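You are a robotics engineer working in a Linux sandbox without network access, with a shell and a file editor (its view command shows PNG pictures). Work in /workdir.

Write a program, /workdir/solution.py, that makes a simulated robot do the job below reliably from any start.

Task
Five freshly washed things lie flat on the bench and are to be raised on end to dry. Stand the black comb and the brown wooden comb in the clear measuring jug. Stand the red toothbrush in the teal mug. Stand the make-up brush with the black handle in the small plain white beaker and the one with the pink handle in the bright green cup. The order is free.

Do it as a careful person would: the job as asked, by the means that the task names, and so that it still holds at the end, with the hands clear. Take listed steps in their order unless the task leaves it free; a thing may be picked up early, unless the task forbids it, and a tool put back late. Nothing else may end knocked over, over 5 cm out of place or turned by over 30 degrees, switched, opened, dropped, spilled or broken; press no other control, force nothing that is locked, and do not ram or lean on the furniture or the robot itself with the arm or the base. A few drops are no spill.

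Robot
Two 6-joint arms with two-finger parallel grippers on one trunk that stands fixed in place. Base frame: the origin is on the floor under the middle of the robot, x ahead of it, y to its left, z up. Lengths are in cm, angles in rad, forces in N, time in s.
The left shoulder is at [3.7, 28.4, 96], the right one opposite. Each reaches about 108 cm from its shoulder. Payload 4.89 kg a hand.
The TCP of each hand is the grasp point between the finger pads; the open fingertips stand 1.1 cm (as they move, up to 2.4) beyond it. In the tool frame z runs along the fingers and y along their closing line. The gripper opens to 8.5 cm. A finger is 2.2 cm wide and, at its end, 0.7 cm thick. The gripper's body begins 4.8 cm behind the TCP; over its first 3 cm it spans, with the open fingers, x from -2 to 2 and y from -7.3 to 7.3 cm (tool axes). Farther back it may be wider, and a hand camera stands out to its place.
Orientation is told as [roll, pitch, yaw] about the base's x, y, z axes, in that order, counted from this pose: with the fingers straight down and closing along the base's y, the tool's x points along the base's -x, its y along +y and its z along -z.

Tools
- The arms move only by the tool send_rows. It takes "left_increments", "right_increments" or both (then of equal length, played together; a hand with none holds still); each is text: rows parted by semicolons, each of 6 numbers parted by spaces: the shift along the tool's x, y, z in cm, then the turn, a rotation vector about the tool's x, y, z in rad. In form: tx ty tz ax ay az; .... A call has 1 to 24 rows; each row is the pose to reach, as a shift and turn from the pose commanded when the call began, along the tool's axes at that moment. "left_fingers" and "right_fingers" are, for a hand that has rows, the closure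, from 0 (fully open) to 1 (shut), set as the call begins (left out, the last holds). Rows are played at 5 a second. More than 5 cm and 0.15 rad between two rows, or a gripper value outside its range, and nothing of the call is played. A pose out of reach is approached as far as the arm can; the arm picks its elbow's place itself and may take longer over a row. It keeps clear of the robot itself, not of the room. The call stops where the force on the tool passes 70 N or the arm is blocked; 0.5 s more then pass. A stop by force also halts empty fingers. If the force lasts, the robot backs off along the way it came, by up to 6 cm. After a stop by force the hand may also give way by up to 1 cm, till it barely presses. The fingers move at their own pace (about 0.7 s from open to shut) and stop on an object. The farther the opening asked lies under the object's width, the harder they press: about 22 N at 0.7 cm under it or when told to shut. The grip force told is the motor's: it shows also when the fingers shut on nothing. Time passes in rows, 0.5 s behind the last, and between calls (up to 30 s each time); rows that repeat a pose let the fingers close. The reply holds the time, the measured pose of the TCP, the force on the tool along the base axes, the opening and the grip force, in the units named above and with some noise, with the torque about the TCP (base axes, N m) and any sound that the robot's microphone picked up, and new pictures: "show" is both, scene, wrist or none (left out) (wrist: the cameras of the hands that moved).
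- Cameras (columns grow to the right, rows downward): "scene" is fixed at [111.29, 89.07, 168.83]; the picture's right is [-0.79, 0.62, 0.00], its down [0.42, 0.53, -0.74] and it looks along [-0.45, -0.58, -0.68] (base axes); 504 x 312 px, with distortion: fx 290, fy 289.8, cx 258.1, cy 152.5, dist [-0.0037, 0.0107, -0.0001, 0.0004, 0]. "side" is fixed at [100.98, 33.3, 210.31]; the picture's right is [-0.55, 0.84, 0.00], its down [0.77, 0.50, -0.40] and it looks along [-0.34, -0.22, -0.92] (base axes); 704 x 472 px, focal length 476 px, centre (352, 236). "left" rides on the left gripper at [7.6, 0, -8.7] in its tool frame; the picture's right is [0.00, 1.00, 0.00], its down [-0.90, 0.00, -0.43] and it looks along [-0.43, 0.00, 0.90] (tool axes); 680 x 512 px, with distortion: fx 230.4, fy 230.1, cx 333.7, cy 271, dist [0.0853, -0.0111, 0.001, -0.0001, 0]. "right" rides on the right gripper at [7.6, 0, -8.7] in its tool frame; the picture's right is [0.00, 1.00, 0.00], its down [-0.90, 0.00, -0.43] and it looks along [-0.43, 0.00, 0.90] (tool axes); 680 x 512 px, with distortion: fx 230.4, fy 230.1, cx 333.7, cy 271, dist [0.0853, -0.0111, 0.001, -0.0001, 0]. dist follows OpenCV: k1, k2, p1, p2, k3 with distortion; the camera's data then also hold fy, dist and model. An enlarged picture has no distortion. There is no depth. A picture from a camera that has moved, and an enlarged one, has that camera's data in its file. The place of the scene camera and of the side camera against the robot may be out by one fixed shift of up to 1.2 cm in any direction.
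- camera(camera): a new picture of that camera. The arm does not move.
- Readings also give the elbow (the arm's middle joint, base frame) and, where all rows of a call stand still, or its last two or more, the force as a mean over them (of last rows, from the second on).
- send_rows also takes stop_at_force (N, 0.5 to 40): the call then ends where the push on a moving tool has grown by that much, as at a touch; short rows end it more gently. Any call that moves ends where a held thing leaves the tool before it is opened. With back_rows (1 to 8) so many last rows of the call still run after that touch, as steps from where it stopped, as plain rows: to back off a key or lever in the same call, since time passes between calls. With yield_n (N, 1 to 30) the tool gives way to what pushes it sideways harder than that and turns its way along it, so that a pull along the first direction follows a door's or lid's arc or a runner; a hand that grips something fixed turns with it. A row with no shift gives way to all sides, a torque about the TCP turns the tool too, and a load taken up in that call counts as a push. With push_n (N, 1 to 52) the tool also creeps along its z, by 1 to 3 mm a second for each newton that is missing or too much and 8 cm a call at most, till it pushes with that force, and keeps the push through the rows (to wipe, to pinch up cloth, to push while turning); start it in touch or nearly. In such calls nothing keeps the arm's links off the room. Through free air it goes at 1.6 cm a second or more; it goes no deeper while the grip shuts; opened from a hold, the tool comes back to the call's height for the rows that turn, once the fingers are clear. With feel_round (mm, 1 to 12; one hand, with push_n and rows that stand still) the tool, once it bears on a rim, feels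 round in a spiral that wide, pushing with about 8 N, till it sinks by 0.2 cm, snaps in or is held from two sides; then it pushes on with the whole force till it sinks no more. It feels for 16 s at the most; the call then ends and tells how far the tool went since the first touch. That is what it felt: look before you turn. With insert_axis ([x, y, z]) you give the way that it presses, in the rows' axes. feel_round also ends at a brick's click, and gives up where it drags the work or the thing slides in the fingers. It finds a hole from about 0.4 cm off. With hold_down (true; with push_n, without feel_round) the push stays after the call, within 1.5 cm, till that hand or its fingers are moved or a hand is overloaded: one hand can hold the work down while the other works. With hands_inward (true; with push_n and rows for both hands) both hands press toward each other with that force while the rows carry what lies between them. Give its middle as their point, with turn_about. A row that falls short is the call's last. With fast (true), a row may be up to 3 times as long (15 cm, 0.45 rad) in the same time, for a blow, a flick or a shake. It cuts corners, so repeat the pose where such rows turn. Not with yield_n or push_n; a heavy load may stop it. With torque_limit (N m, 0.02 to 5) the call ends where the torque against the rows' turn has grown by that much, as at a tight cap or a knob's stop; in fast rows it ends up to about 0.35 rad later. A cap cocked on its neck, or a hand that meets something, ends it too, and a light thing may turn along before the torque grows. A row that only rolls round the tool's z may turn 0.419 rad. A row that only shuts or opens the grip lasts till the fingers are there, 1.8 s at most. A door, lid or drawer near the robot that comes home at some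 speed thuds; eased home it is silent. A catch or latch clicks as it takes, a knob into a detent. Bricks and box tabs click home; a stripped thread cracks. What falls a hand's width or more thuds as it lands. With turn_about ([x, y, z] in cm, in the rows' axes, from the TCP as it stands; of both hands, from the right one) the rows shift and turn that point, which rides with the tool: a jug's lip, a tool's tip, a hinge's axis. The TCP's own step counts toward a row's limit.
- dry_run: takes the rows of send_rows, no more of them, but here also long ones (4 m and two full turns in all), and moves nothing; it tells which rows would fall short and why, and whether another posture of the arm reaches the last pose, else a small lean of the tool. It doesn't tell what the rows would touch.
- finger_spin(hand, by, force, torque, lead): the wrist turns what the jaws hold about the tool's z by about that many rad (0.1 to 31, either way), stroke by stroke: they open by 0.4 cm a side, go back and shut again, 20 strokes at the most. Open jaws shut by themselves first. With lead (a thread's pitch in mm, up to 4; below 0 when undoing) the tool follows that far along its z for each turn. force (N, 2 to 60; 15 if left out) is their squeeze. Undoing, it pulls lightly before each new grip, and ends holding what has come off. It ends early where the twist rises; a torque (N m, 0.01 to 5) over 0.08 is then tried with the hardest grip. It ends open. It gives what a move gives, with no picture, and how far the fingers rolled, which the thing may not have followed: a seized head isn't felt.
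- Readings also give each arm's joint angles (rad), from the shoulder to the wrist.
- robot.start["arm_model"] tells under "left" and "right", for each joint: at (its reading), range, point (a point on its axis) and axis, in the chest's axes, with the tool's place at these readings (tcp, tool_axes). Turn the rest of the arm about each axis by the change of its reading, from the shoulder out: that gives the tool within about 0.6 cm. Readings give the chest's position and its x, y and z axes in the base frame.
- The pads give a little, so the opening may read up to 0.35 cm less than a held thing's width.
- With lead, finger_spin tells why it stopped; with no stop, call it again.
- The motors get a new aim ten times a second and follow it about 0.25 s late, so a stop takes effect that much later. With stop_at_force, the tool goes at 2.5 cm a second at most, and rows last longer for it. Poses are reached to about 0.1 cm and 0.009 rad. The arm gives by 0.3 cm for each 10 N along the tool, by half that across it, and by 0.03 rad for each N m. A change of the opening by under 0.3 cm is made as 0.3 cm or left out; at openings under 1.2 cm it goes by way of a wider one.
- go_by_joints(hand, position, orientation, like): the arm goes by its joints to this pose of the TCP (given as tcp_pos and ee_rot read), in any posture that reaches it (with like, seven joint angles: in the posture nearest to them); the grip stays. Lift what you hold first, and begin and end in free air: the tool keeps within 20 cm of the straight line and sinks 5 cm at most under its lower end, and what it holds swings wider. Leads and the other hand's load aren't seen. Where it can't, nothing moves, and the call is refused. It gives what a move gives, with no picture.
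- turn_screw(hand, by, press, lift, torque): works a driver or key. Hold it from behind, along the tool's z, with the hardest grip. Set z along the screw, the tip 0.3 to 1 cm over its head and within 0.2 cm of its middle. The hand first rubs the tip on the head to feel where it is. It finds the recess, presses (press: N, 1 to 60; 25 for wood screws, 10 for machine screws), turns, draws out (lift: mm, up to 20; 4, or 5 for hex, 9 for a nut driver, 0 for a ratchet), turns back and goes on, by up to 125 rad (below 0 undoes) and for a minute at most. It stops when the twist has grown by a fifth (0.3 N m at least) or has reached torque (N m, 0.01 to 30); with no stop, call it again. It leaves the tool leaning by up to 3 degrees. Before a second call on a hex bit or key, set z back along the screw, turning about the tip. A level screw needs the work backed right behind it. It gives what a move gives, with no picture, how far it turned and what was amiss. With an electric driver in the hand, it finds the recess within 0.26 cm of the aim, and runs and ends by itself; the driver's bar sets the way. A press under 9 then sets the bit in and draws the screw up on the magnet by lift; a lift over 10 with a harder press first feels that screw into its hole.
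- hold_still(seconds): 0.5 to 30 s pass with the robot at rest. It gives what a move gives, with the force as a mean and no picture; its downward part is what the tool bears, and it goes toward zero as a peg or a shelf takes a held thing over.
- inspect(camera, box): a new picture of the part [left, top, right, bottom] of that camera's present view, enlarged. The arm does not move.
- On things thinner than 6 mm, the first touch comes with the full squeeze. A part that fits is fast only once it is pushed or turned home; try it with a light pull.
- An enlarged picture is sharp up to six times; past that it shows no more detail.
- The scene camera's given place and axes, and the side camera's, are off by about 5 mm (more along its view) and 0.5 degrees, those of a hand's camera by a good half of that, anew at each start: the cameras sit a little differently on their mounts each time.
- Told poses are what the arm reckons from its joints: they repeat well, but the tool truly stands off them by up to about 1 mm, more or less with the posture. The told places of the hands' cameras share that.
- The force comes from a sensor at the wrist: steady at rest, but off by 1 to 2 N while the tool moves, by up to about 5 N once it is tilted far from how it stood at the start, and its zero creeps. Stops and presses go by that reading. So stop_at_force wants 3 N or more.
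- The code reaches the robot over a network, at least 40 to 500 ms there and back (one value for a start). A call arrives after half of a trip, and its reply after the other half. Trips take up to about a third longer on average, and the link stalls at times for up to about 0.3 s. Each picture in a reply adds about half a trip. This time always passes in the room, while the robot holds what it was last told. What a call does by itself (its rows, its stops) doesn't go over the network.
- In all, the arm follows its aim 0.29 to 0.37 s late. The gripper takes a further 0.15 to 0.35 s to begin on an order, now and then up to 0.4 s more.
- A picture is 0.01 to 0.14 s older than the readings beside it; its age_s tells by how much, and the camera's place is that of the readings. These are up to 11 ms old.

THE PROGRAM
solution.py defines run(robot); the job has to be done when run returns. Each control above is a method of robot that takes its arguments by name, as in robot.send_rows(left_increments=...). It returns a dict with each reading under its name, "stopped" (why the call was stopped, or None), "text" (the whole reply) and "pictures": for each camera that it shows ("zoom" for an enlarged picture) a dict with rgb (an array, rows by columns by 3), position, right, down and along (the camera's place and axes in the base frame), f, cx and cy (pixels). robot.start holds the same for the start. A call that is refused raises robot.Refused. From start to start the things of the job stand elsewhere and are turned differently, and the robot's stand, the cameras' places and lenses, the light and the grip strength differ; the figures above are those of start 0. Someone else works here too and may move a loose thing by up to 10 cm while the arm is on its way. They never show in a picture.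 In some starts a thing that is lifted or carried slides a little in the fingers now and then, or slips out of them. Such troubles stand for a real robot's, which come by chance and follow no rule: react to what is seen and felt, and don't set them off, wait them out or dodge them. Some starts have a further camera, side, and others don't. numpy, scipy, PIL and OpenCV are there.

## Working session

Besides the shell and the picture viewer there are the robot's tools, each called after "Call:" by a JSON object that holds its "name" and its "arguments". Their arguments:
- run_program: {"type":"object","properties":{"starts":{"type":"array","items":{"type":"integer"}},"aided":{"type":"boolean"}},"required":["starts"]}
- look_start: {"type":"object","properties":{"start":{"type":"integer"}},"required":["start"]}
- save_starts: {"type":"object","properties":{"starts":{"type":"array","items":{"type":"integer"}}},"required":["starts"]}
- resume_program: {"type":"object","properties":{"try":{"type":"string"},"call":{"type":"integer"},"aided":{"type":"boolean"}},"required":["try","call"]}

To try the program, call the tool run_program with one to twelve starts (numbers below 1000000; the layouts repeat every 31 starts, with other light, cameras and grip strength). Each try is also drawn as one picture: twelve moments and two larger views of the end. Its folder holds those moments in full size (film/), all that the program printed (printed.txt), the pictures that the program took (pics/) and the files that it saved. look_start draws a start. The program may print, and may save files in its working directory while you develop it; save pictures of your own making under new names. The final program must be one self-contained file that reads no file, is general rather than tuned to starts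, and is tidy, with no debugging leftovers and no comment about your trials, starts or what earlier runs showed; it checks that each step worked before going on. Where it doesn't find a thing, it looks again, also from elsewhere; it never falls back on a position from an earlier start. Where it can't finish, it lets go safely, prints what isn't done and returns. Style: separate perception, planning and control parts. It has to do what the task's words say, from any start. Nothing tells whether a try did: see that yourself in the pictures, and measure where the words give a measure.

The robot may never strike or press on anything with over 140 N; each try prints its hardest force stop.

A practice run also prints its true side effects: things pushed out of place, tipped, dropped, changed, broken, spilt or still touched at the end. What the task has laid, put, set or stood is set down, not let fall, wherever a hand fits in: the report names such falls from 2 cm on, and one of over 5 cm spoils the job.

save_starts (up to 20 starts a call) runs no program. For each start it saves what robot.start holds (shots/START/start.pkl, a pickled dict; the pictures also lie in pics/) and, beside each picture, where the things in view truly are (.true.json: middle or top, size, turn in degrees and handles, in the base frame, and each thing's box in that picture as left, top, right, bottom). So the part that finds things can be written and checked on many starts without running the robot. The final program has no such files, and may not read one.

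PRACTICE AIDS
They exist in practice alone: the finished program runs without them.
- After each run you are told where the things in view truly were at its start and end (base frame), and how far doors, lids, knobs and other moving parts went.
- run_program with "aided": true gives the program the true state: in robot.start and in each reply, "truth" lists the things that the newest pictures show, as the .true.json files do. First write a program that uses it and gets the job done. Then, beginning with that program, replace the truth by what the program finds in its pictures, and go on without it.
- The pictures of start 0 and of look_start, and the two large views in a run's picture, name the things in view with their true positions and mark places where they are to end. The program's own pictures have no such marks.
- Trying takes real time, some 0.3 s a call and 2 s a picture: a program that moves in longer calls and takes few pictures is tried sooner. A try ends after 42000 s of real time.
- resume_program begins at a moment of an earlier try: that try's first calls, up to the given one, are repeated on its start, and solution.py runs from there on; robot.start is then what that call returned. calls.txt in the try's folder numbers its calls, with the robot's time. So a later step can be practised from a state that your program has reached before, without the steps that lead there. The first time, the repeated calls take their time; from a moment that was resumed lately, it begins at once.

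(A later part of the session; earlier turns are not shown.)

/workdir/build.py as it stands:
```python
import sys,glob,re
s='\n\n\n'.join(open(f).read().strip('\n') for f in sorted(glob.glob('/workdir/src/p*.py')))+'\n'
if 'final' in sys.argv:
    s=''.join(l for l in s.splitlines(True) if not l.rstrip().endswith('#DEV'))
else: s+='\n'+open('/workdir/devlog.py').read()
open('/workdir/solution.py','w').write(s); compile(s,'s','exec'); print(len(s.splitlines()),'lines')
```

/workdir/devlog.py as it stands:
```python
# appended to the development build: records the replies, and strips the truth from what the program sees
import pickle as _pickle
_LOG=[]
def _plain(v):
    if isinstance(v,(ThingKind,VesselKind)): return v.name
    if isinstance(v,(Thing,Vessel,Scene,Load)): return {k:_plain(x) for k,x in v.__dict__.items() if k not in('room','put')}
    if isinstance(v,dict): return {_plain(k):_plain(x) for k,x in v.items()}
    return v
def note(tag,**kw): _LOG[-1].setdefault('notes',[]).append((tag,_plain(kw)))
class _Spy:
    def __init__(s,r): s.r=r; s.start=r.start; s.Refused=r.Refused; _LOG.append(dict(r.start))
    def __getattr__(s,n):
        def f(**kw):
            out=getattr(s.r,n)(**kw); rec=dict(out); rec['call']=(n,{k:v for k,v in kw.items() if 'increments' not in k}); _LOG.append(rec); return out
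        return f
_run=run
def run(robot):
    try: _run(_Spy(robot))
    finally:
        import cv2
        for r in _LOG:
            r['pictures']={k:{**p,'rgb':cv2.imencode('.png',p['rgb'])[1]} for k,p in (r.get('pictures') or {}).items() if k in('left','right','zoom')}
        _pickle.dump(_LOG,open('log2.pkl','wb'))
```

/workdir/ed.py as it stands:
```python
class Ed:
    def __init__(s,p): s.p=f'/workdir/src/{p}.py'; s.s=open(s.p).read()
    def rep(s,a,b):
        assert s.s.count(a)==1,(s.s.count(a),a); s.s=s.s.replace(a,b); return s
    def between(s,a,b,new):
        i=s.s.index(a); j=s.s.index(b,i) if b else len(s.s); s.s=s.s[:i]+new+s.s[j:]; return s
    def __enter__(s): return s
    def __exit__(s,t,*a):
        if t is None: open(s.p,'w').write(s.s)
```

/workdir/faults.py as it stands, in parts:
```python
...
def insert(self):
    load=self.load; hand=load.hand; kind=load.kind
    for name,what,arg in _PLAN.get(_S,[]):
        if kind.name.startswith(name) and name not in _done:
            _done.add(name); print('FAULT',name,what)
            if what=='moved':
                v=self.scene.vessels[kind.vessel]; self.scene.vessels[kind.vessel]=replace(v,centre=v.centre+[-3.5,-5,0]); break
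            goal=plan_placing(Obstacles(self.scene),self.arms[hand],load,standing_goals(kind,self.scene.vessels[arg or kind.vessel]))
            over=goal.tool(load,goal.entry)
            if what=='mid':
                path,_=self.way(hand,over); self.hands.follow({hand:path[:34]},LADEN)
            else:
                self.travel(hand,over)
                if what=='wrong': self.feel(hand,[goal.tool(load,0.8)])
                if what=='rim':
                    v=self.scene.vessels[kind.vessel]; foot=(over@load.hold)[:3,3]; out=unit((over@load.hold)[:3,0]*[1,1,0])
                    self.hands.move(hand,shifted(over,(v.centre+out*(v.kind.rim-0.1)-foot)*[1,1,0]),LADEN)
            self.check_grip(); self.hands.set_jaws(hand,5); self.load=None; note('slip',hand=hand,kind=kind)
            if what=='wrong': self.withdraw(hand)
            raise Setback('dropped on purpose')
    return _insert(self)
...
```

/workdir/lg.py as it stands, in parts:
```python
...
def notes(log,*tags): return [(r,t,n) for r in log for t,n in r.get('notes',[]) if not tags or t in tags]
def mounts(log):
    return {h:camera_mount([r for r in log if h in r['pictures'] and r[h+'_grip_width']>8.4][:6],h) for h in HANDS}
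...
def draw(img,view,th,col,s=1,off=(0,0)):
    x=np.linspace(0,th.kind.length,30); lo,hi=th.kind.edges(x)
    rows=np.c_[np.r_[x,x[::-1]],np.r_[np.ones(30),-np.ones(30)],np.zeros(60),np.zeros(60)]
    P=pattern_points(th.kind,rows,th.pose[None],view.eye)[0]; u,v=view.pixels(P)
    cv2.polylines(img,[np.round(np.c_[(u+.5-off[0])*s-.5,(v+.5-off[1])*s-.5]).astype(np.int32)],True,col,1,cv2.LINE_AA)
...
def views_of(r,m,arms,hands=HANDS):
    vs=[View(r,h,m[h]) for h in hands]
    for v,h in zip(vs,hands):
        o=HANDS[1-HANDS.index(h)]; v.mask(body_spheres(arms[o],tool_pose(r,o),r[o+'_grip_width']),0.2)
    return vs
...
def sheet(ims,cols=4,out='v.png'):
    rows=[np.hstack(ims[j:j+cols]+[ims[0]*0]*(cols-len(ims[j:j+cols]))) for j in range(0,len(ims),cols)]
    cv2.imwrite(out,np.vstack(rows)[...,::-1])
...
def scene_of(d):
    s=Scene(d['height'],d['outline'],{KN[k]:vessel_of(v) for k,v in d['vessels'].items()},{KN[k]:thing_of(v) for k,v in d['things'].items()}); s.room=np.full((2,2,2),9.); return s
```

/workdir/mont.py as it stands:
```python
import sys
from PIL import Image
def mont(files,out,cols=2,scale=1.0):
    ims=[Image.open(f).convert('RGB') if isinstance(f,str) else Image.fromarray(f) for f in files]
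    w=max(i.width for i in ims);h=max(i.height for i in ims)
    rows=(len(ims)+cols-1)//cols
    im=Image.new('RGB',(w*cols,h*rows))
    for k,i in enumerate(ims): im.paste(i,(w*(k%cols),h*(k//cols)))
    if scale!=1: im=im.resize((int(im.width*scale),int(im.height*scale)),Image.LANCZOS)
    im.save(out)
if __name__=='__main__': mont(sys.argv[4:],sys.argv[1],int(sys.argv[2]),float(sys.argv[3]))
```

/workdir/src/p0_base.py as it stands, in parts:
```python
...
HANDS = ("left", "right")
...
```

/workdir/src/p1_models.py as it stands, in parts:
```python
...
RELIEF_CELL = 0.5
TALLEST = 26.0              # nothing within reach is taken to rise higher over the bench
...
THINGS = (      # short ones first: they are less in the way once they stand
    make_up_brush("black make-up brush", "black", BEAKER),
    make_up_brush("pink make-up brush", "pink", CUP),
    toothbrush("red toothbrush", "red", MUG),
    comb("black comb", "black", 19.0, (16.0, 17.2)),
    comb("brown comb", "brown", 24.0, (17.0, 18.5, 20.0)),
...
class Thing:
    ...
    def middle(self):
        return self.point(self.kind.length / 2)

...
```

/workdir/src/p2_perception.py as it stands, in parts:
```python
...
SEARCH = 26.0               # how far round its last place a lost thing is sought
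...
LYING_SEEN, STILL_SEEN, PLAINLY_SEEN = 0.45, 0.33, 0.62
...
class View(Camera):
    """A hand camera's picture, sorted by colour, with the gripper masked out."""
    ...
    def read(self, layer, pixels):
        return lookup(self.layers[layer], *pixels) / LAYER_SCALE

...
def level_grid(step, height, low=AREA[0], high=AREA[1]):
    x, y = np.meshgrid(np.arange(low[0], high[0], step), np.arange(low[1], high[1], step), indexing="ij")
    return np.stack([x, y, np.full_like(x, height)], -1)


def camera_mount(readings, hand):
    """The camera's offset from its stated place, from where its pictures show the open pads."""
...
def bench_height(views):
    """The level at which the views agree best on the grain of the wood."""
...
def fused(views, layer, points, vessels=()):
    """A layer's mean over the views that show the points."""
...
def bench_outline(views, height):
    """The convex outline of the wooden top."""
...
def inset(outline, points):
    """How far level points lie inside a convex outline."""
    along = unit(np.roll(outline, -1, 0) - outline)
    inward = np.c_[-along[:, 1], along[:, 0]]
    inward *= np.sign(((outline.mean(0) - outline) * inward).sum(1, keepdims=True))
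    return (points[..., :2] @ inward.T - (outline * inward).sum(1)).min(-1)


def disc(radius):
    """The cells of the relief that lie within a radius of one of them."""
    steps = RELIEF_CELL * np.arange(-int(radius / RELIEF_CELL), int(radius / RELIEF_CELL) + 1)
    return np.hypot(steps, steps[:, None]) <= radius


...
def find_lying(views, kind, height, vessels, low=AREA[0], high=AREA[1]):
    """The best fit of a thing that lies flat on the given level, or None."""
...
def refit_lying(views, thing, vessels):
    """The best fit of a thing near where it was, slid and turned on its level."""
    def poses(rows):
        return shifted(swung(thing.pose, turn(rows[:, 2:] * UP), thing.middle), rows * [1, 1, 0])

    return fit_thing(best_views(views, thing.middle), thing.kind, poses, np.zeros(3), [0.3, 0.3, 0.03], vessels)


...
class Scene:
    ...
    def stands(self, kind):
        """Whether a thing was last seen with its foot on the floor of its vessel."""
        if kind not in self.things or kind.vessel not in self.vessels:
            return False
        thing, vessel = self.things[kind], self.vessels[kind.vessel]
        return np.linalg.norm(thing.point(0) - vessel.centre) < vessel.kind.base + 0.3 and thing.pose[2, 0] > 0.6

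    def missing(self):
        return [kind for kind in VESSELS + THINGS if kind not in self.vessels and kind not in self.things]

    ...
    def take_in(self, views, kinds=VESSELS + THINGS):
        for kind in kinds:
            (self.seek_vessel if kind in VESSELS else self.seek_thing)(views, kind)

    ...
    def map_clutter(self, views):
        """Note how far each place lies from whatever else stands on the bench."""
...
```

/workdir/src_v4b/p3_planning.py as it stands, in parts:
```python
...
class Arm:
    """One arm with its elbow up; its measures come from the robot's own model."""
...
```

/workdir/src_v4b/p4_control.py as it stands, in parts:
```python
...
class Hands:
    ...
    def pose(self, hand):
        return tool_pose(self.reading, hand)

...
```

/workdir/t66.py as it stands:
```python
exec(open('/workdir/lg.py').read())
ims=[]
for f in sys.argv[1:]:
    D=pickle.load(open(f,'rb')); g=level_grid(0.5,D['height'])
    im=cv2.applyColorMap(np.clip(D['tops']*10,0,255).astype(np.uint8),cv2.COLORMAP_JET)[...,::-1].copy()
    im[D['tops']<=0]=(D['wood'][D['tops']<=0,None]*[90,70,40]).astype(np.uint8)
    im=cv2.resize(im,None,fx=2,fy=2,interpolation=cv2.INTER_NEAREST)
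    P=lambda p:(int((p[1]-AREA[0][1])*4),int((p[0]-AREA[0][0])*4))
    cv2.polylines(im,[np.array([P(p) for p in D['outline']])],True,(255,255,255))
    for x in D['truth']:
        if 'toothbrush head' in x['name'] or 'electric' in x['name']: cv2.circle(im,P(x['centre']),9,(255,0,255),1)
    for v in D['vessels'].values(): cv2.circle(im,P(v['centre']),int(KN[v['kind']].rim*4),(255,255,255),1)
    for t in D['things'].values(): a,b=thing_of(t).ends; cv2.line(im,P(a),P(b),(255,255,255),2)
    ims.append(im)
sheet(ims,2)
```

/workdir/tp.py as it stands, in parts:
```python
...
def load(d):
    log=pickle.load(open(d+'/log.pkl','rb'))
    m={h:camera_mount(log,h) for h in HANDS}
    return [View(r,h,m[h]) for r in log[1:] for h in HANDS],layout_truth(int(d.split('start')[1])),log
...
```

View /workdir/v.png

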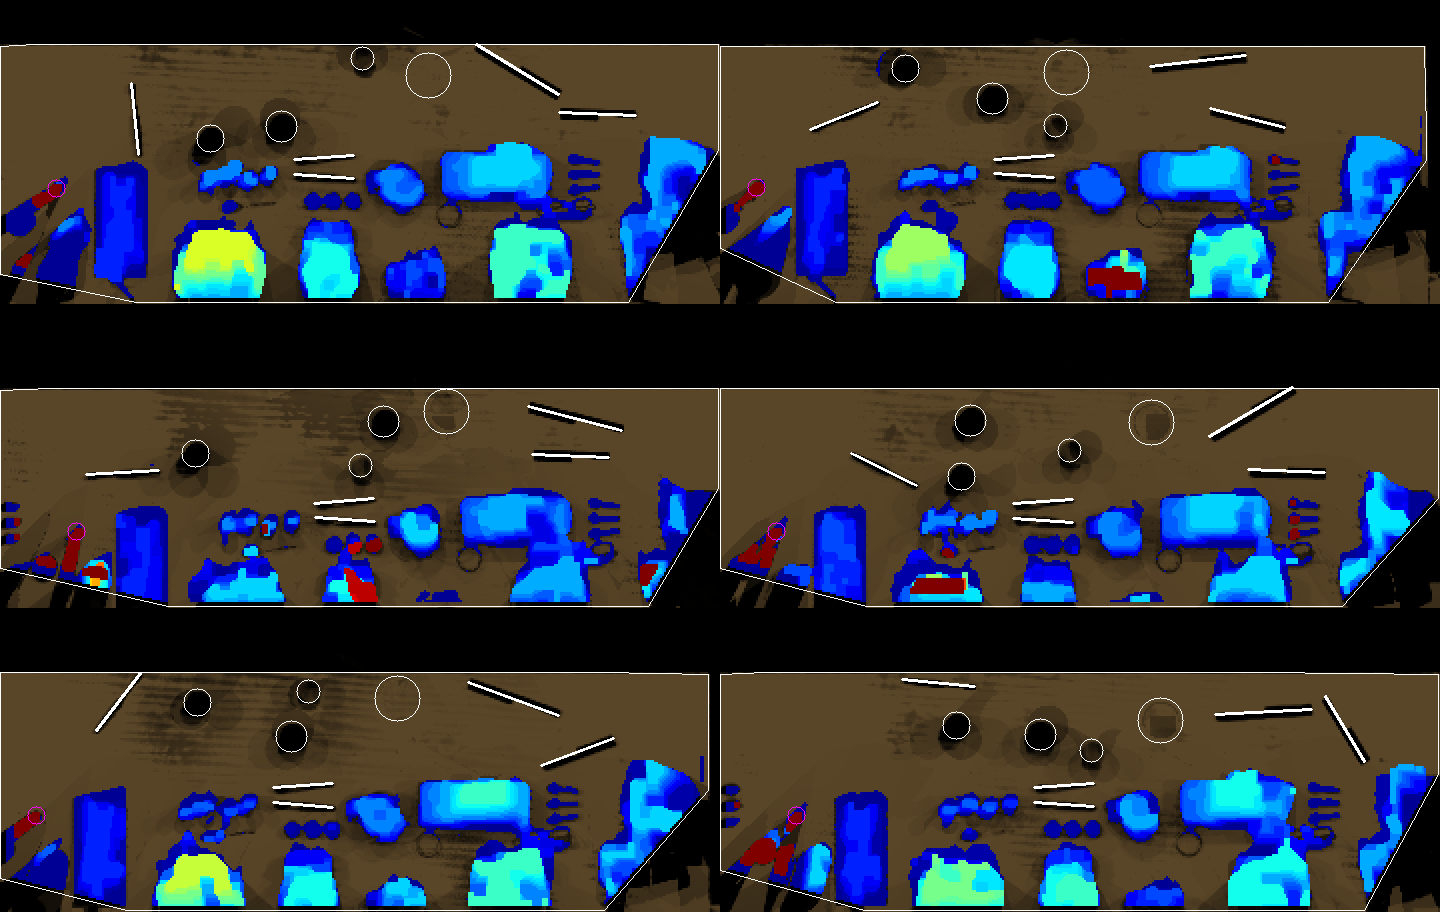

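```bash
cd /workdir; cat > e18.py <<'E'
from ed import Ed
with Ed('p2_perception') as e:
    e.between('    grounded = np.cumsum(solid, 0)','def distance_field','''    misfit = np.where(rises <= (grounded(solid) * rises).max(0), misfit, np.inf)
    tops = ndimage.median_filter(((misfit < misfit.min(0) + 0.04) * rises).max(0), 3)
    covered, margin = fused(views, "wood", ground) < 0.25, inset(outline, ground)
    tops = np.maximum(tops, RELIEF_CELL * covered) * (margin > 1)
    broad = ndimage.binary_dilation(ndimage.binary_opening(tops > 0, disc(3.7)), disc(2.5))
    slender = ndimage.binary_opening(covered & ~broad & (margin > 3), disc(0.75))
    return np.where(slender & (grounded(np.logical_or(solid, unseen)) & unseen).any(0), TALLEST, tops)


''')
    e.rep('''def relief(views''','''def grounded(cells):
    """Of the marked cells of a stack of levels, those under which most cells are marked too."""
    return cells & (np.cumsum(cells, 0) > 0.7 * np.arange(1, len(cells) + 1)[:, None, None])


def relief(views''')
E
python3 e18.py
(OMP_NUM_THREADS=1 python3 t65.py $(cat a.txt) > o1.txt 2>&1 &  OMP_NUM_THREADS=1 python3 t65.py $(cat b.txt) > o2.txt 2>&1; wait); cat o1.txt o2.txt | awk '{print $1,$(NF-4),$(NF-2)}' | tr '\n' ';'
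cat > t68.py <<'E'
exec(open('/workdir/lg.py').read())
# tall cells of the map that are not near the electric toothbrush
for f in sorted(glob.glob('relief/*.pkl')):
    D=pickle.load(open(f,'rb')); g=level_grid(0.5,86); lab,n=ndimage.label(D['raw']>=25.9)
    out=[(np.round(g[lab==i][:,:2].mean(0)).astype(int).tolist(),int((lab==i).sum())) for i in range(1,n+1)]
    out=[o for o in out if o[0][1]>-72]
    if out: print(f[7:-4],out)
E
python3 t68.py; python3 t66.py relief/030_start96.pkl relief/018_start105.pkl relief/015_start87.pkl relief/030_start94.pkl
```

```text
017_start93 26 30;017_start95 26 30;021_start97 26 30;021_start97 26 30;030_start99 26 30;018_start101 26 30;018_start103 26 30;018_start103 26 30;018_start105 26 30;027_start200 26 30;024_start173 26 30;027_start1012 26 30;021_start115 26 30;021_start115 26 30;030_start210 26 30;027_start212 26 30;016_start90 26 30;016_start92 26 30;030_start94 26 30;030_start96 26 30;030_start98 26 30;017_start100 26 8;017_start100 26 8;027_start195 26 30;018_start104 26 30;018_start104 26 30;027_start199 26 30;018_start108 26 30;015_start79 26 30;015_start81 26 30;021_start114 26 30;016_start85 26 30;015_start87 26 30;024_start182 26 30;015_start79 [([64, -34], 1)]
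015_start87 [([81, -45], 43), ([102, -5], 3), ([109, 70], 74), ([109, -68], 65)]
016_start90 [([109, 65], 26), ([110, 66], 1)]
016_start91 [([57, -42], 13), ([85, -44], 1)]
017_start93 [([67, -36], 1)]
018_start101 [([62, 36], 6), ([80, -24], 57), ([82, -26], 1)]
018_start104 [([64, -35], 39)]
018_start105 [([85, -45], 3)]
021_start115 [([75, 0], 2), ([102, -5], 1), ([109, 69], 60)]
027_start1012 [([73, -19], 5), ([77, -20], 1)]
027_start199 [([98, -46], 1), ([99, -46], 5), ([100, 46], 2), ([108, 61], 20)]
027_start200 [([109, 70], 38)]
027_start212 [([79, 0], 12), ([107, 66], 9), ([109, 64], 20)]
030_start98 [([62, -36], 40)]
```

View /workdir/v.png

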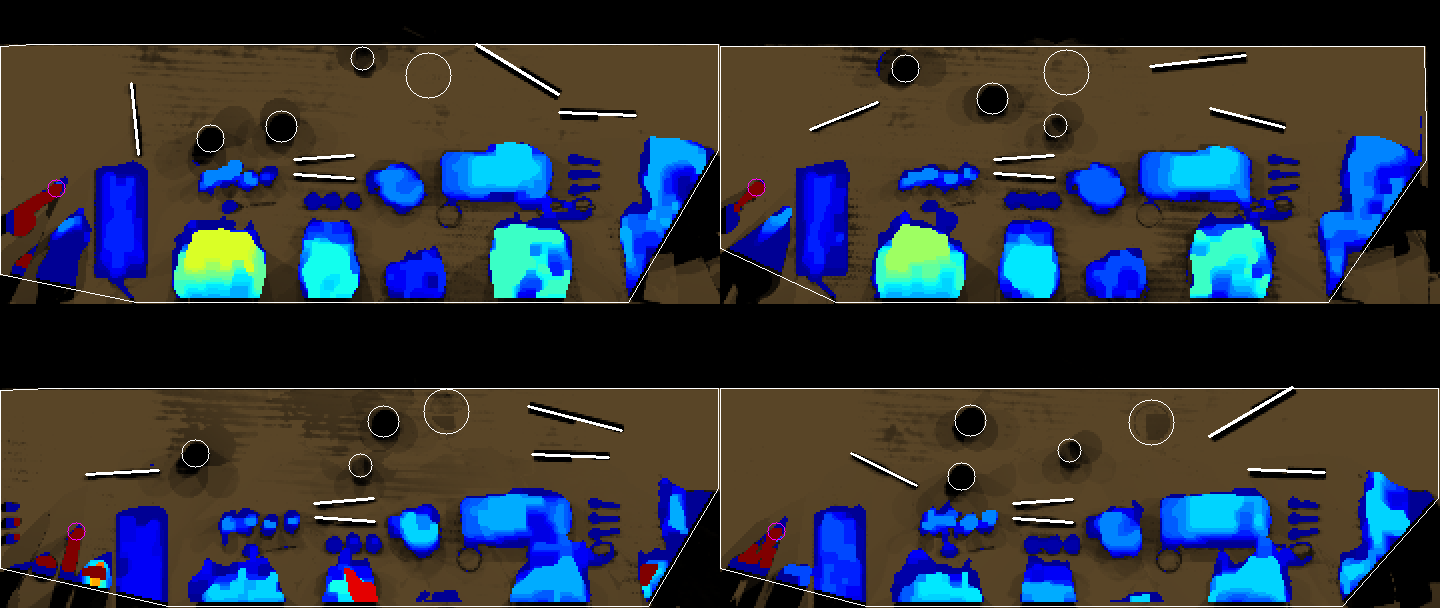

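```bash
cd /workdir; cat > e19.py <<'E'
from ed import Ed
with Ed('p2_perception') as e:
    e.rep("labels, count = ndimage.label(tops > 1.5)","labels, count = ndimage.label((tops > 1.5) & (tops < TALLEST))")
E
python3 e19.py; cat > t69.py <<'E'
exec(open('/workdir/lg.py').read())
# replay of all sweeps of a log: what is missing, and tall cells in the working area
for d in sys.argv[1:]:
    log=pickle.load(open(d+'/log2.pkl','rb'))
    sw=[i for i,r in enumerate(log) if any(t=='sweep' for t,n in r.get('notes',[]))]
    groups=[sw[i:i+5] for i in range(0,len(sw),5)]; groups=groups[:2]+groups[2:][-1:]
    for r in [log[0]]+[log[i] for g in groups for i in g]:
        for p in r['pictures'].values(): p['rgb']=cv2.imdecode(p['rgb'],cv2.IMREAD_COLOR)
    m={h:camera_mount([log[0]]+[log[i] for i in groups[0]],h) for h in HANDS}; sc=None
    for g in groups:
        views=[View(log[j],h,m[h]) for j in g for h in HANDS]
        if not sc: height=bench_height(views); sc=Scene(height,bench_outline(views,height))
        looks=[n['scene'] for r in log[:g[0]] for t,n in r.get('notes',[]) if t=='look']
        if looks:
            s=scene_of(looks[-1]); sc.put={k for k in THINGS if s.stands(k)}
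        sc.take_in(views); sc.map_clutter(views)
        tops=((sc.room<=0)*np.arange(0.5,36.1,0.5)[:sc.room.shape[2]]).max(2); G=level_grid(0.5,86); lab,n=ndimage.label(tops>=24)
        out=[(np.round(G[lab==i][:,:2].mean(0)).astype(int).tolist(),int((lab==i).sum())) for i in range(1,n+1)]
        print(d[5:],g[0],'put',len(sc.put),'stand',sum(bool(sc.stands(k)) for k in THINGS),[k.name[:7] for k in sc.missing()],'mast',int(any(o[0][1]<=-70 for o in out)),[o for o in out if o[0][1]>-70 and o[0][0]<105],flush=True)
E
A="runs/017_start100 runs/015_start87 runs/016_start91 runs/018_start101 runs/018_start104 runs/027_start1012 runs/021_start97"; B="runs/027_start212 runs/030_start99 runs/030_start210 runs/027_start199 runs/024_start1006 runs/021_start115 runs/018_start105"
(OMP_NUM_THREADS=1 python3 t69.py $A > o1.txt 2>&1 &  OMP_NUM_THREADS=1 python3 t69.py $B > o2.txt 2>&1; wait); cat o1.txt o2.txt | cut -c1-170
```

```text
017_start100 2 put 0 stand 0 [] mast 1 []
017_start100 59 put 1 stand 1 [] mast 1 []
017_start100 231 put 5 stand 5 [] mast 1 []
015_start87 2 put 0 stand 0 [] mast 1 []
015_start87 83 put 2 stand 2 [] mast 1 []
015_start87 207 put 5 stand 5 [] mast 1 []
016_start91 2 put 0 stand 0 [] mast 1 []
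016_start91 139 put 4 stand 4 [] mast 1 []
016_start91 181 put 5 stand 5 [] mast 1 []
018_start101 2 put 0 stand 0 [] mast 1 []
018_start101 131 put 3 stand 3 [] mast 1 []
018_start101 202 put 5 stand 5 [] mast 1 []
018_start104 2 put 0 stand 0 [] mast 1 []
018_start104 165 put 5 stand 5 [] mast 1 []
027_start1012 2 put 0 stand 0 [] mast 1 []
027_start1012 183 put 5 stand 5 [] mast 1 []
021_start97 2 put 0 stand 0 [] mast 1 []
021_start97 165 put 5 stand 5 [] mast 1 []
027_start212 2 put 0 stand 0 [] mast 1 []
027_start212 180 put 5 stand 5 [] mast 1 []
030_start99 2 put 0 stand 0 [] mast 1 []
030_start99 39 put 0 stand 0 [] mast 1 []
030_start99 252 put 5 stand 5 [] mast 1 []
030_start210 2 put 0 stand 0 [] mast 1 []
030_start210 88 put 2 stand 2 [] mast 1 []
030_start210 212 put 5 stand 5 [] mast 1 []
027_start199 2 put 0 stand 0 [] mast 1 []
027_start199 114 put 2 stand 2 [] mast 1 []
027_start199 233 put 5 stand 5 [] mast 1 []
024_start1006 2 put 0 stand 0 [] mast 1 []
024_start1006 180 put 5 stand 5 [] mast 1 []
021_start115 2 put 0 stand 0 [] mast 1 []
021_start115 213 put 5 stand 5 [] mast 1 []
018_start105 2 put 0 stand 0 [] mast 1 []
018_start105 165 put 5 stand 5 [] mast 1 []
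```

```bash
cd /workdir; cat > e20.py <<'E'
from ed import Ed
with Ed('p2_perception') as e:
    e.rep('''            if thing.score > PLAINLY_SEEN or kind not in self.places:
                self.places[kind] = thing.middle
''','''            if thing.score > PLAINLY_SEEN or kind not in self.places:
                self.places[kind] = thing.middle
                self.put.discard(kind)
            if self.stands(kind):
                self.put.add(kind)
''')
    e.rep('''        if self.stands(kind):
            self.put.add(kind)

    def map_clutter''','''
    def map_clutter''')
E
python3 e20.py; cat > t70.py <<'E'
exec(open('/workdir/lg.py').read())
# first sweep: scores of the real things; last sweep: the best lying fit of each kind (look-alikes)
for d in sys.argv[1:]:
    log=pickle.load(open(d+'/log2.pkl','rb'))
    sw=[i for i,r in enumerate(log) if any(t=='sweep' for t,n in r.get('notes',[]))]
    groups=[sw[:5],sw[-5:]]
    for r in [log[0]]+[log[i] for i in set(groups[0]+groups[1])]:
        for p in r['pictures'].values(): p['rgb']=cv2.imdecode(p['rgb'],cv2.IMREAD_COLOR)
    m={h:camera_mount([log[0]]+[log[i] for i in groups[0]],h) for h in HANDS}
    s=scene_of([n['scene'] for r in log for t,n in r.get('notes',[]) if t=='look'][-1])
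    views=[View(log[j],h,m[h]) for j in groups[1] for h in HANDS]; out=[]
    for k in THINGS:
        t=find_lying(views,k,s.height,s.vessels.values())
        out.append('%.2f%s'%(t.score,np.round(t.middle[:2]).astype(int).tolist() if t.score>0.4 else '') if t else '-')
    print(d[5:],[l for l in open(d+'/printed.txt') if l.startswith('survey')][0].split('] [')[1].replace("', ",' ').replace(', 0)','').replace("('",'').strip()[:-1].translate({ord(c):None for c in 'abcdefghijklmnopqrstuvwxyz, '}),'|',*out,flush=True)
E
(OMP_NUM_THREADS=1 python3 t70.py $(cat a.txt) > o1.txt 2>&1 &  OMP_NUM_THREADS=1 python3 t70.py $(cat b.txt) > o2.txt 2>&1; wait); cat o1.txt o2.txt | cut -c1-170
```

```text
017_start93 0.730.820.860.850.78 | 0.31 0.30 0.39 0.44[106, -62] 0.19
017_start95 0.710.790.770.830.93 | 0.29 0.26 0.38 0.49[99, -67] 0.21
021_start97 0.690.750.810.740.79 | 0.29 0.34 0.36 0.37 0.16
030_start99 0.750.810.890.870.88 | 0.29 0.30 0.36 0.45[107, -62] 0.20
018_start101 0.710.780.810.790.92 | 0.32 0.32 0.37 0.43[106, -62] 0.15
018_start103 0.740.80.850.890.95 | 0.36 0.34 0.35 0.42[101, -62] 0.19
018_start105 0.710.80.890.790.8 | 0.29 0.28 0.32 0.36 0.24
027_start200 0.770.830.850.750.91 | 0.36 0.27 0.32 0.45[103, -62] 0.19
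021_start109 0.720.790.770.760.89 | 0.33 0.31 0.32 0.47[106, -72] 0.16
024_start173 0.720.790.830.740.92 | 0.27 0.26 0.33 0.48[102, -67] 0.19
027_start1012 0.660.740.720.720.76 | 0.36 0.43[66, -17] 0.21 0.49[102, -67] 0.20
021_start115 0.740.830.850.750.89 | 0.32 0.31 0.38 0.45[103, -62] 0.19
030_start210 0.740.770.780.710.89 | 0.34 0.31 0.34 0.42[103, -57] 0.18
027_start212 0.640.740.590.740.89 | 0.30 0.30 0.36 0.38 0.20
016_start90 0.690.780.860.820.93 | 0.31 0.24 0.37 0.49[103, -67] 0.20
016_start92 0.720.790.770.770.89 | 0.28 0.37 0.28 0.45[107, -72] 0.20
030_start94 0.730.80.840.790.9 | 0.44[78, -33] 0.27 0.37 0.48[103, -67] 0.20
030_start96 0.750.830.880.860.94 | 0.31 0.31 0.42[87, 71] 0.56[101, -67] 0.21
030_start98 0.80.830.880.740.85 | 0.80[86, -16] 0.83[91, -16] 0.87[69, -59] 0.74[75, 48] 0.84[69, 29]
017_start100 0.620.690.90.80.87 | 0.28 0.25 0.37 0.33 0.18
027_start195 0.650.770.810.730.85 | 0.31 0.24 0.39 0.50[104, -67] 0.18
018_start104 0.710.790.850.810.87 | 0.34 0.31 0.40[87, 71] 0.50[101, -67] 0.21
027_start199 0.690.780.810.720.9 | 0.29 0.27 0.31 0.35 0.17
018_start108 0.690.770.90.90.95 | 0.30 0.35 0.43[87, 71] 0.50[102, -67] 0.18
015_start79 0.760.830.830.850.91 | 0.32 0.25 0.37 0.49[107, -67] 0.20
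015_start81 0.720.80.890.730.96 | 0.28 0.29 0.38 0.48[101, -67] 0.19
021_start114 0.710.810.90.820.93 | 0.31 0.30 0.35 0.48[101, -67] 0.18
016_start85 0.730.840.870.740.86 | 0.30 0.31 0.31 0.47[106, -72] 0.19
015_start87 0.70.780.830.80.94 | 0.26 0.33 0.35 0.36 0.17
024_start182 0.690.740.920.760.91 | 0.30 0.25 0.40[92, 71] 0.49[106, -67] 0.18
016_start91 0.730.810.710.80.9 | 0.29 0.32 0.27 0.35 0.18
```

```bash
cd /workdir; sed -i 's/^            over=goal.tool(load,goal.entry)/            if not goal: break\n            over=goal.tool(load,goal.entry)/' faults.py; python3 build.py; cat faults.py >> solution.py; python3 -c "compile(open('solution.py').read(),'s','exec')"
```

```text
2049 lines
```

Call:
{"name": "run_program", "arguments": {"starts": [96,94,98], "aided": true}}

```text
start 96: the program ran to its end; ended at 953 s after 327 calls; force stops 0; side effects: comb on the floor; picture: runs/031_start96/film.png
truly, at the start (base frame, cm): toothbrush middle [71.7, -58.2, 86.7], turned -174.0 degrees; tooth mug top [76.7, -39.5, 86.5], turned -24.0 degrees; comb middle [70.6, 57.3, 86.2], turned 88.0 degrees; bench jug top [61.1, 15.1, 86.4], turned 174.0 degrees; comb middle [59.5, 37.3, 86.2], turned -121.0 degrees; make-up brush middle [81.3, -11.0, 87.0], turned -86.0 degrees; rinse beaker top [56.7, -1.3, 86.5], turned -166.0 degrees; make-up brush middle [86.2, -11.0, 87.0], turned -95.0 degrees; soda cup top [73.7, -21.6, 86.5], turned 88.0 degrees; bench jug middle [59.6, 15.2, 93.2], turned 174.0 degrees; weighing cup middle [73.7, -21.6, 89.8], turned 88.0 degrees; rinsing beaker middle [56.7, -1.3, 90.0], turned -166.0 degrees; tooth mug middle [76.7, -39.5, 91.0], turned -24.0 degrees; heated roller middle [85.0, -24.5, 89.0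], turned -90.0 degrees; heated roller middle [85.0, -34.9, 89.0], turned -90.0 degrees; heated roller middle [86.2, -29.7, 89.0], turned -90.0 degrees
truly, at the end (base frame, cm): toothbrush middle [79.2, -39.5, 95.5], turned -1.0 degrees; tooth mug top [76.8, -39.5, 86.5], turned -23.0 degrees; comb middle [59.4, -5.2, 0.2], turned -88.0 degrees; bench jug top [61.1, 15.1, 86.4], turned 174.0 degrees; comb middle [59.9, 10.5, 98.2], turned 76.0 degrees; make-up brush middle [58.1, -1.6, 93.3], turned 12.0 degrees; rinse beaker top [56.7, -1.4, 86.5], turned -166.0 degrees; make-up brush middle [76.8, -20.9, 93.9], turned 10.0 degrees; soda cup top [74.1, -21.5, 86.5], turned 89.0 degrees; tooth mug middle [76.8, -39.5, 91.0], turned -23.0 degrees; toothbrush head middle [88.8, -78.0, 104.9], turned -90.0 degrees; gel nail swatch middle [82.0, 53.8, 86.5], turned -96.0 degrees
truly, parts that move: ultraviolet steriliser box start button slides from 0 (shut) to 3 (open) mm: -0 at the start, -0 to -0 on the way, -0 at the end; electric toothbrush power button slides from 0 (shut) to 3 (open) mm: -0 at the start, -0 to -0 on the way, -0 at the end; brush washer pad turns from 0 (shut) to 360 (open) degrees: 0 at the start, 0 to 0 on the way, 0 at the end; brush washer switch slides from 0 (shut) to 18 (open) mm: 0 at the start, 0 to 0 on the way, 0 at the end; ultraviolet steriliser box lid turns from 0 (shut) to 100 (open) degrees: -0 at the start, -0 to -0 on the way, -0 at the end; nail lamp timer button slides from 0 (shut) to 3 (open) mm: -0 at the start, -0 to -0 on the way, -0 at the end; wax warmer dial turns from 0 (shut) to 180 (open) degrees: 0 at the start, 0 to 0 on the way, 0 at the end; straightener arm turns from 0 (shut) to 9 (open) degrees: 9 at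 the start, 9 to 9 on the way, 9 at the end
survey 86.0 [0.67, 0.76, 0.51, 0.61] [('black m', 0.75, 0), ('pink ma', 0.83, 0), ('red too', 0.86, 0), ('black c', 0.87, 0), ('brown c', 0.94, 0)]
  probe [ 60. -41.] 86.0
  sight 0.81 25.5
  plan black make-up brush right [6.   0.26 0.1  3.14] False 9
  sight 0.86 25.6
black m t-0.03 h0.62 1.1 h0.65 0.1 v0.69 0.1 v0.70 0.1 st 0.60
pink ma t-0.02 h0.64 1.0 v0.77 0.1 v0.76 0.1 st 0.53
FAULT red too rim
red too t-0.02
Setback: it slipped out of the fingers. Looking at the bench again.
survey 86.0 [0.67, 0.72, 0.44, 0.6] [('black m', 0.62, 1), ('pink ma', 0.49, 1), ('red too', 0.86, 0), ('black c', 0.86, 0), ('brown c', 0.93, 0)]
red too t-0.03 h0.84 0.7 v0.76 0.1 v0.75 0.2 st 0.54
FAULT black c rim
black c t+0.03
Setback: dropped on purpose. Looking at the bench again.
survey 86.0 [0.61, 0.71, 0.45, 0.6] [('black m', 0.58, 1), ('pink ma', 0.5, 1), ('red too', 0.61, 1), ('brown c', 0.93, 0)]
  fallen black comb False
brown c t+0.06 h0.91 0.1 v0.32 0.3 v0.36 0.3 st 0.61
survey 86.0 [0.62, 0.72, 0.44, 0.56] [('black m', 0.56, 1), ('pink ma', 0.5, 1), ('red too', 0.53, 1), ('brown c', 0.73, 1)]
  fallen black comb (0.46, array([54.3, 27.2, 92. ]), array([-0.58, -0.67,  0.46]))
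  plan black comb left [12.    0.    0.    3.14] False 7
black c
Setback: it is no longer where it was. Looking at the bench again.
survey 86.0 [0.6, 0.72, 0.45, 0.55] [('black m', 0.56, 1), ('pink ma', 0.5, 1), ('red too', 0.61, 1), ('brown c', 0.75, 1)]
  fallen black comb False
Not done: the black comb is not seen standing in the clear measuring jug.

start 94: the program ran to its end; ended at 1542 s after 439 calls; force stops 0; side effects: none; picture: runs/031_start94/film.png
truly, at the start (base frame, cm): toothbrush middle [83.5, -50.8, 86.7], turned 64.0 degrees; tooth mug top [85.1, -31.5, 86.5], turned -30.0 degrees; comb middle [83.9, 49.8, 86.2], turned -92.0 degrees; bench jug top [71.7, 16.0, 86.4], turned 163.0 degrees; comb middle [69.0, 41.0, 86.2], turned -60.0 degrees; make-up brush middle [91.3, -11.0, 87.0], turned -86.0 degrees; rinse beaker top [78.6, -4.4, 86.5], turned -144.0 degrees; make-up brush middle [96.2, -11.0, 87.0], turned -95.0 degrees; soda cup top [71.2, -29.2, 86.5], turned -101.0 degrees; bench jug middle [70.3, 16.4, 93.2], turned 163.0 degrees; weighing cup middle [71.2, -29.2, 89.8], turned -101.0 degrees; tooth mug middle [85.1, -31.5, 91.0], turned -30.0 degrees; rinsing beaker middle [78.6, -4.4, 90.0], turned -144.0 degrees
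truly, at the end (base frame, cm): toothbrush middle [86.8, -33.2, 95.4], turned -8.0 degrees; tooth mug top [85.9, -30.9, 86.5], turned -29.0 degrees; comb middle [73.7, 19.6, 95.7], turned -121.0 degrees; bench jug top [71.7, 16.0, 86.4], turned 163.0 degrees; comb middle [72.9, 11.4, 98.2], turned 103.0 degrees; make-up brush middle [86.9, -31.4, 93.2], turned -20.0 degrees; rinse beaker top [78.6, -4.4, 86.5], turned -144.0 degrees; make-up brush middle [74.0, -29.2, 93.9], turned -5.0 degrees; soda cup top [71.2, -29.2, 86.5], turned -101.0 degrees
truly, parts that move: ultraviolet steriliser box start button slides from 0 (shut) to 3 (open) mm: -0 at the start, -0 to -0 on the way, -0 at the end; brush washer pad turns from 0 (shut) to 360 (open) degrees: 0 at the start, 0 to 0 on the way, 0 at the end; brush washer switch slides from 0 (shut) to 18 (open) mm: 0 at the start, 0 to 0 on the way, 0 at the end; electric toothbrush power button slides from 0 (shut) to 3 (open) mm: -0 at the start, -0 to -0 on the way, -0 at the end; ultraviolet steriliser box lid turns from 0 (shut) to 100 (open) degrees: -0 at the start, -0 to -0 on the way, -0 at the end; wax warmer dial turns from 0 (shut) to 180 (open) degrees: 0 at the start, 0 to 0 on the way, 0 at the end; straightener arm turns from 0 (shut) to 9 (open) degrees: 9 at the start, 9 to 9 on the way, 9 at the end; nail lamp tray slides from 0 (shut) to 100 (open) mm: 0 at the start, 0 to 0 on the way, 0 at the end
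1, 0.45] [('pink ma', 0.57, 1), ('black c', 0.6, 1), ('brown c', 0.86, 0)]
  fallen black make-up brush (0.45, array([105.6, -46.4,  91.3]), array([ 0.66,  0.52, -0.55]))
  fallen red toothbrush (0.61, array([ 85.2, -28. ,  95.6]), array([0.08, 0.14, 0.99]))
brown c t-0.11 h0.91 1.5 h0.90 0.1 v0.41 0.2 v0.42 0.2 st 0.74
black m
Setback: no hand can get at it well. Looking at the bench again.
survey 86.13 [0.48, 0.65, 0.67, 0.39] [('pink ma', 0.56, 1), ('black c', 0.59, 1), ('brown c', 0.78, 1)]
  fallen black make-up brush (0.53, array([ 74. , -56. ,  90.5]), array([-0.88,  0.31,  0.35]))
  fallen red toothbrush (0.61, array([ 86.9, -32.8,  95.4]), array([ 0.28, -0.05,  0.96]))
black m
Setback: it is no longer where it was. Looking at the bench again.
survey 86.13 [0.52, 0.66, 0.68, 0.41] [('pink ma', 0.57, 1), ('red too', 0.44, 1), ('black c', 0.6, 1), ('brown c', 0.77, 1)]
  fallen black make-up brush (0.54, array([ 87. , -31.4,  93.4]), array([ 0.39, -0.18,  0.9 ]))
  plan black make-up brush right [9.9  0.77 1.57 0.  ] True 26
black m
Setback: it is no longer where it was. Looking at the bench again.
survey 86.13 [0.49, 0.66, 0.68, 0.4] [('pink ma', 0.56, 1), ('red too', 0.41, 1), ('black c', 0.6, 1), ('brown c', 0.78, 1)]
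  fallen black make-up brush (0.54, array([ 87. , -31.4,  93.5]), array([ 0.37, -0.19,  0.91]))
  plan black make-up brush right [9.9  0.77 1.57 0.  ] True 24
black m
Setback: it is no longer where it was. Looking at the bench again.
survey 86.13 [0.51, 0.66, 0.68, 0.43] [('pink ma', 0.58, 1), ('red too', 0.35, 1), ('black c', 0.61, 1), ('brown c', 0.77, 1)]
  fallen black make-up brush (0.55, array([ 87. , -31.4,  93.4]), array([ 0.39, -0.19,  0.9 ]))
  plan black make-up brush right [9.9  0.77 1.57 0.  ] True 27
black m
Setback: it is no longer where it was. Looking at the bench again.
survey 86.13 [0.52, 0.67, 0.67, 0.4] [('pink ma', 0.58, 1), ('red too', 0.36, 1), ('black c', 0.61, 1), ('brown c', 0.78, 1)]
  fallen black make-up brush (0.55, array([ 87. , -31.4,  93.4]), array([ 0.39, -0.19,  0.9 ]))
  plan black make-up brush right [9.9  0.77 1.57 0.  ] True 26
black m
Setback: it is no longer where it was. Looking at the bench again.
survey 86.13 [0.51, 0.66, 0.68, 0.42] [('pink ma', 0.56, 1), ('red too', 0.36, 1), ('black c', 0.6, 1), ('brown c', 0.78, 1)]
  fallen black make-up brush (0.54, array([ 86.9, -31.3,  93.4]), array([ 0.39, -0.2 ,  0.9 ]))
Not done: the black make-up brush is not seen standing in the white beaker.

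start 98: the program ran to its end; ended at 622 s after 200 calls; force stops 0; side effects: none; picture: runs/031_start98/film.png
truly, at the start (base frame, cm): toothbrush middle [69.5, -59.1, 86.7], turned -58.0 degrees; tooth mug top [62.0, -35.0, 86.5], turned 154.0 degrees; comb middle [75.1, 48.0, 86.2], turned 61.0 degrees; bench jug top [67.8, 13.7, 86.4], turned -15.0 degrees; comb middle [69.2, 28.8, 86.2], turned 161.0 degrees; make-up brush middle [86.3, -16.0, 87.0], turned -86.0 degrees; rinse beaker top [62.1, -3.5, 86.5], turned 65.0 degrees; make-up brush middle [91.2, -16.0, 87.0], turned -95.0 degrees; soda cup top [64.8, -18.2, 86.5], turned -35.0 degrees; tooth mug middle [62.0, -35.0, 91.0], turned 154.0 degrees; weighing cup middle [64.8, -18.2, 89.8], turned -35.0 degrees; bench jug middle [69.2, 13.3, 93.2], turned -15.0 degrees; rinsing beaker middle [62.1, -3.5, 90.0], turned 65.0 degrees; ultraviolet steriliser box start button middle [87.8, 15.9, 91.2], slid to -0.0 (shut 0.0, open 0.3); ultraviolet steriliser box lid middle [89.9, 29.0, 91.7], turned to -0.0 degrees (shut 0.0, open 100.0); heated roller middle [90.0, -29.5, 89.0], turned -90.0 degrees
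truly, at the end (base frame, cm): toothbrush middle [64.1, -35.0, 95.3], turned -1.0 degrees; tooth mug top [62.0, -35.0, 86.5], turned 154.0 degrees; comb middle [69.6, 13.8, 94.7], turned -109.0 degrees; bench jug top [67.8, 13.7, 86.4], turned -15.0 degrees; comb middle [68.6, 16.0, 96.5], turned -128.0 degrees; make-up brush middle [63.7, -2.6, 93.9], turned 28.0 degrees; rinse beaker top [62.1, -3.5, 86.5], turned 65.0 degrees; make-up brush middle [67.5, -17.3, 93.9], turned 21.0 degrees; soda cup top [64.8, -18.2, 86.5], turned -35.0 degrees; tooth mug middle [62.0, -35.0, 91.0], turned 154.0 degrees
truly, parts that move: ultraviolet steriliser box start button slides from 0 (shut) to 3 (open) mm: -0 at the start, -0 to -0 on the way, -0 at the end; ultraviolet steriliser box lid turns from 0 (shut) to 100 (open) degrees: -0 at the start, -0 to -0 on the way, -0 at the end; brush washer pad turns from 0 (shut) to 360 (open) degrees: 0 at the start, 0 to 0 on the way, 0 at the end; brush washer switch slides from 0 (shut) to 18 (open) mm: 0 at the start, 0 to 0 on the way, 0 at the end; nail lamp timer button slides from 0 (shut) to 3 (open) mm: -0 at the start, -0 to -0 on the way, -0 at the end; roller heater switch slides from 0 (shut) to 18 (open) mm: 0 at the start, 0 to 0 on the way, 0 at the end; wax warmer dial turns from 0 (shut) to 180 (open) degrees: 0 at the start, 0 to 0 on the way, 0 at the end; straightener arm turns from 0 (shut) to 9 (open) degrees: 9 at the start, 9 to 9 on the way, 9 at the end
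survey 86.0 [0.74, 0.72, 0.64, 0.55] [('black m', 0.77, 0), ('pink ma', 0.82, 0), ('red too', 0.89, 0), ('black c', 0.75, 0), ('brown c', 0.84, 0)]
  probe [ 81. -41.] 86.01
black m t-0.06 h0.80 0.7 v0.75 0.1 v0.74 0.2 st 0.69
FAULT pink ma wrong
pink ma t-0.03 h0.91 0.3 v0.81 0.0 v0.78 0.1 st 0.65
FAULT red too mid
red too t+0.00
Setback: dropped on purpose. Looking at the bench again.
survey 86.01 [0.73, 0.66, 0.55, 0.56] [('black m', 0.54, 1), ('pink ma', 0.41, 1), ('red too', 0.87, 0), ('black c', 0.74, 0), ('brown c', 0.85, 0)]
red too t-0.01 h0.79 0.3 v0.85 0.1 v0.85 0.1 st 0.48
black c t+0.01 h0.65 1.2 h0.68 0.0 v0.34 0.2 v0.40 0.3 st 0.57
brown c t+0.02 h0.89 0.1 v0.29 0.1 v0.32 0.0 st 0.33
survey 86.01 [0.7, 0.67, 0.55, 0.48] [('black m', 0.53, 1), ('pink ma', 0.4, 1), ('red too', 0.7, 1), ('black c', 0.59, 1), ('brown c', 0.67, 1)]
All five things are seen standing in their vessels.
```

```bash
cd /workdir; cat > t71.py <<'E'
exec(open('/workdir/lg.py').read())
log=pickle.load(open('runs/031_start96/log2.pkl','rb'))[:60]
for r in log:
    for p in r['pictures'].values(): p['rgb']=cv2.imdecode(p['rgb'],cv2.IMREAD_COLOR)
m=mounts(log); arms={h:Arm(log[0],h) for h in HANDS}; k=THINGS[0]; ims=[]
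for r,t,n in notes(log,'look')[:4]:
    h=n['hands'][0]; sc=scene_of(n['scene']); th=sc.things.get(k); vs=views_of(r,m,arms,[h])
    if not th: continue
    same=refit_lying(vs,th,sc.vessels.values()); mid=th.middle[:2]
    moved=find_lying(vs,k,sc.height,sc.vessels.values(),mid-SEARCH,mid+SEARCH)
    print(r['time'],h,'was',th.middle.round(1),'same %.2f'%same.score,same.middle.round(1),'moved %.2f'%moved.score,moved.middle.round(1),moved.pose[:3,0].round(2),[(x['centre'],x['yaw']) for x in r['truth'] if x['name']=='make-up brush'])
    img=r['pictures'][h]['rgb'].copy(); draw(img,vs[0],same,(0,255,0)); draw(img,vs[0],moved,(255,0,255)); ims.append(img)
sheet(ims[:4],2)
E
python3 t71.py; cut -c1-150 runs/031_start94/printed.txt | head -40
```

```text
62.8 right was [ 81.4 -11.   86.9] same 0.87 [ 81.4 -11.   86.9] moved 0.88 [ 81.4 -11.   86.9] [ 0.06 -1.    0.02] [([81.3, -11.0, 87.0], -86.0), ([86.2, -11.0, 87.0], -95.0)]
68.9 right was [ 81.4 -11.   86.9] same 0.76 [ 81.4 -11.   86.9] moved 0.81 [ 84.6 -21.5  86.9] [-0.45  0.9   0.02] [([81.3, -11.0, 87.0], -86.0), ([86.2, -11.0, 87.0], -95.0)]
77.8 right was [ 84.6 -21.5  86.9] same 0.18 [ 84.7 -21.4  86.9] moved 0.86 [ 81.4 -10.8  86.9] [ 0.07 -1.    0.02] [([81.3, -11.0, 87.0], -86.0), ([86.2, -11.0, 87.0], -95.0)]
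82.9 right was [ 81.4 -10.8  86.9] same 0.81 [ 81.4 -11.1  86.9] moved 0.82 [ 81.4 -11.   86.9] [ 0.06 -1.    0.02] [([81.3, -11.0, 87.0], -86.0), ([86.2, -11.0, 87.0], -95.0)]
survey 85.75 [0.57, 0.62, 0.6, 0.48] [('black m', 0.76, 0), ('pink ma', 0.82, 0), ('red too', 0.83, 0), ('black c', 0.8, 0), ('brown c', 0.89, 0)]
  probe [ 75. -44.] 86.13
FAULT black m wrong
black m t-0.03
Setback: dropped on purpose. Looking at the bench again.
survey 86.13 [0.52, 0.71, 0.71, 0.5] [('pink ma', 0.79, 0), ('red too', 0.83, 0), ('black c', 0.74, 0), ('brown c', 0.88, 0)]
  fallen black make-up brush (0.47, array([ 86. , -30.6,  93.6]), array([0.24, 0.29, 0.93]))
black m
Setback: no hand can get at it well. Looking at the bench again.
survey 86.13 [0.52, 0.71, 0.72, 0.51] [('pink ma', 0.78, 0), ('red too', 0.83, 0), ('black c', 0.76, 0), ('brown c', 0.87, 0)]
  fallen black make-up brush (0.48, array([103.2, -47.5,  93.6]), array([ 0.59,  0.71, -0.38]))
pink ma t-0.03 h0.83 0.3 v0.81 0.1 v0.77 0.1 st 0.70
red too t+0.00 h0.92 0.1 v0.72 0.1 v0.70 0.1 st 0.47
black c t-0.08 h0.70 3.5 h0.91 0.4 v0.29 0.2 v0.35 0.0 st 0.82
FAULT brown c rim
brown c t-0.14
Setback: it slipped out of the fingers. Looking at the bench again.
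survey 86.13 [0.51, 0.65, 0.71, 0.45] [('pink ma', 0.57, 1), ('black c', 0.6, 1), ('brown c', 0.86, 0)]
  fallen black make-up brush (0.45, array([105.6, -46.4,  91.3]), array([ 0.66,  0.52, -0.55]))
  fallen red toothbrush (0.61, array([ 85.2, -28. ,  95.6]), array([0.08, 0.14, 0.99]))
brown c t-0.11 h0.91 1.5 h0.90 0.1 v0.41 0.2 v0.42 0.2 st 0.74
black m
Setback: no hand can get at it well. Looking at the bench again.
survey 86.13 [0.48, 0.65, 0.67, 0.39] [('pink ma', 0.56, 1), ('black c', 0.59, 1), ('brown c', 0.78, 1)]
  fallen black make-up brush (0.53, array([ 74. , -56. ,  90.5]), array([-0.88,  0.31,  0.35]))
  fallen red toothbrush (0.61, array([ 86.9, -32.8,  95.4]), array([ 0.28, -0.05,  0.96]))
black m
Setback: it is no longer where it was. Looking at the bench again.
survey 86.13 [0.52, 0.66, 0.68, 0.41] [('pink ma', 0.57, 1), ('red too', 0.44, 1), ('black c', 0.6, 1), ('brown c', 0.77, 1)]
  fallen black make-up brush (0.54, array([ 87. , -31.4,  93.4]), array([ 0.39, -0.18,  0.9 ]))
  plan black make-up brush right [9.9  0.77 1.57 0.  ] True 26
black m
Setback: it is no longer where it was. Looking at the bench again.
survey 86.13 [0.49, 0.66, 0.68, 0.4] [('pink ma', 0.56, 1), ('red too', 0.41, 1), ('black c', 0.6, 1), ('brown c', 0.78, 1)]
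  fallen black make-up brush (0.54, array([ 87. , -31.4,  93.5]), array([ 0.37, -0.19,  0.91]))
  plan black make-up brush right [9.9  0.77 1.57 0.  ] True 24
black m
Setback: it is no longer where it was. Looking at the bench again.
survey 86.13 [0.51, 0.66, 0.68, 0.43] [('pink ma', 0.58, 1), ('red too', 0.35, 1), ('black c', 0.61, 1), ('brown c', 0.77, 1)]
  fallen black make-up brush (0.55, array([ 87. , -31.4,  93.4]), array([ 0.39, -0.19,  0.9 ]))
```

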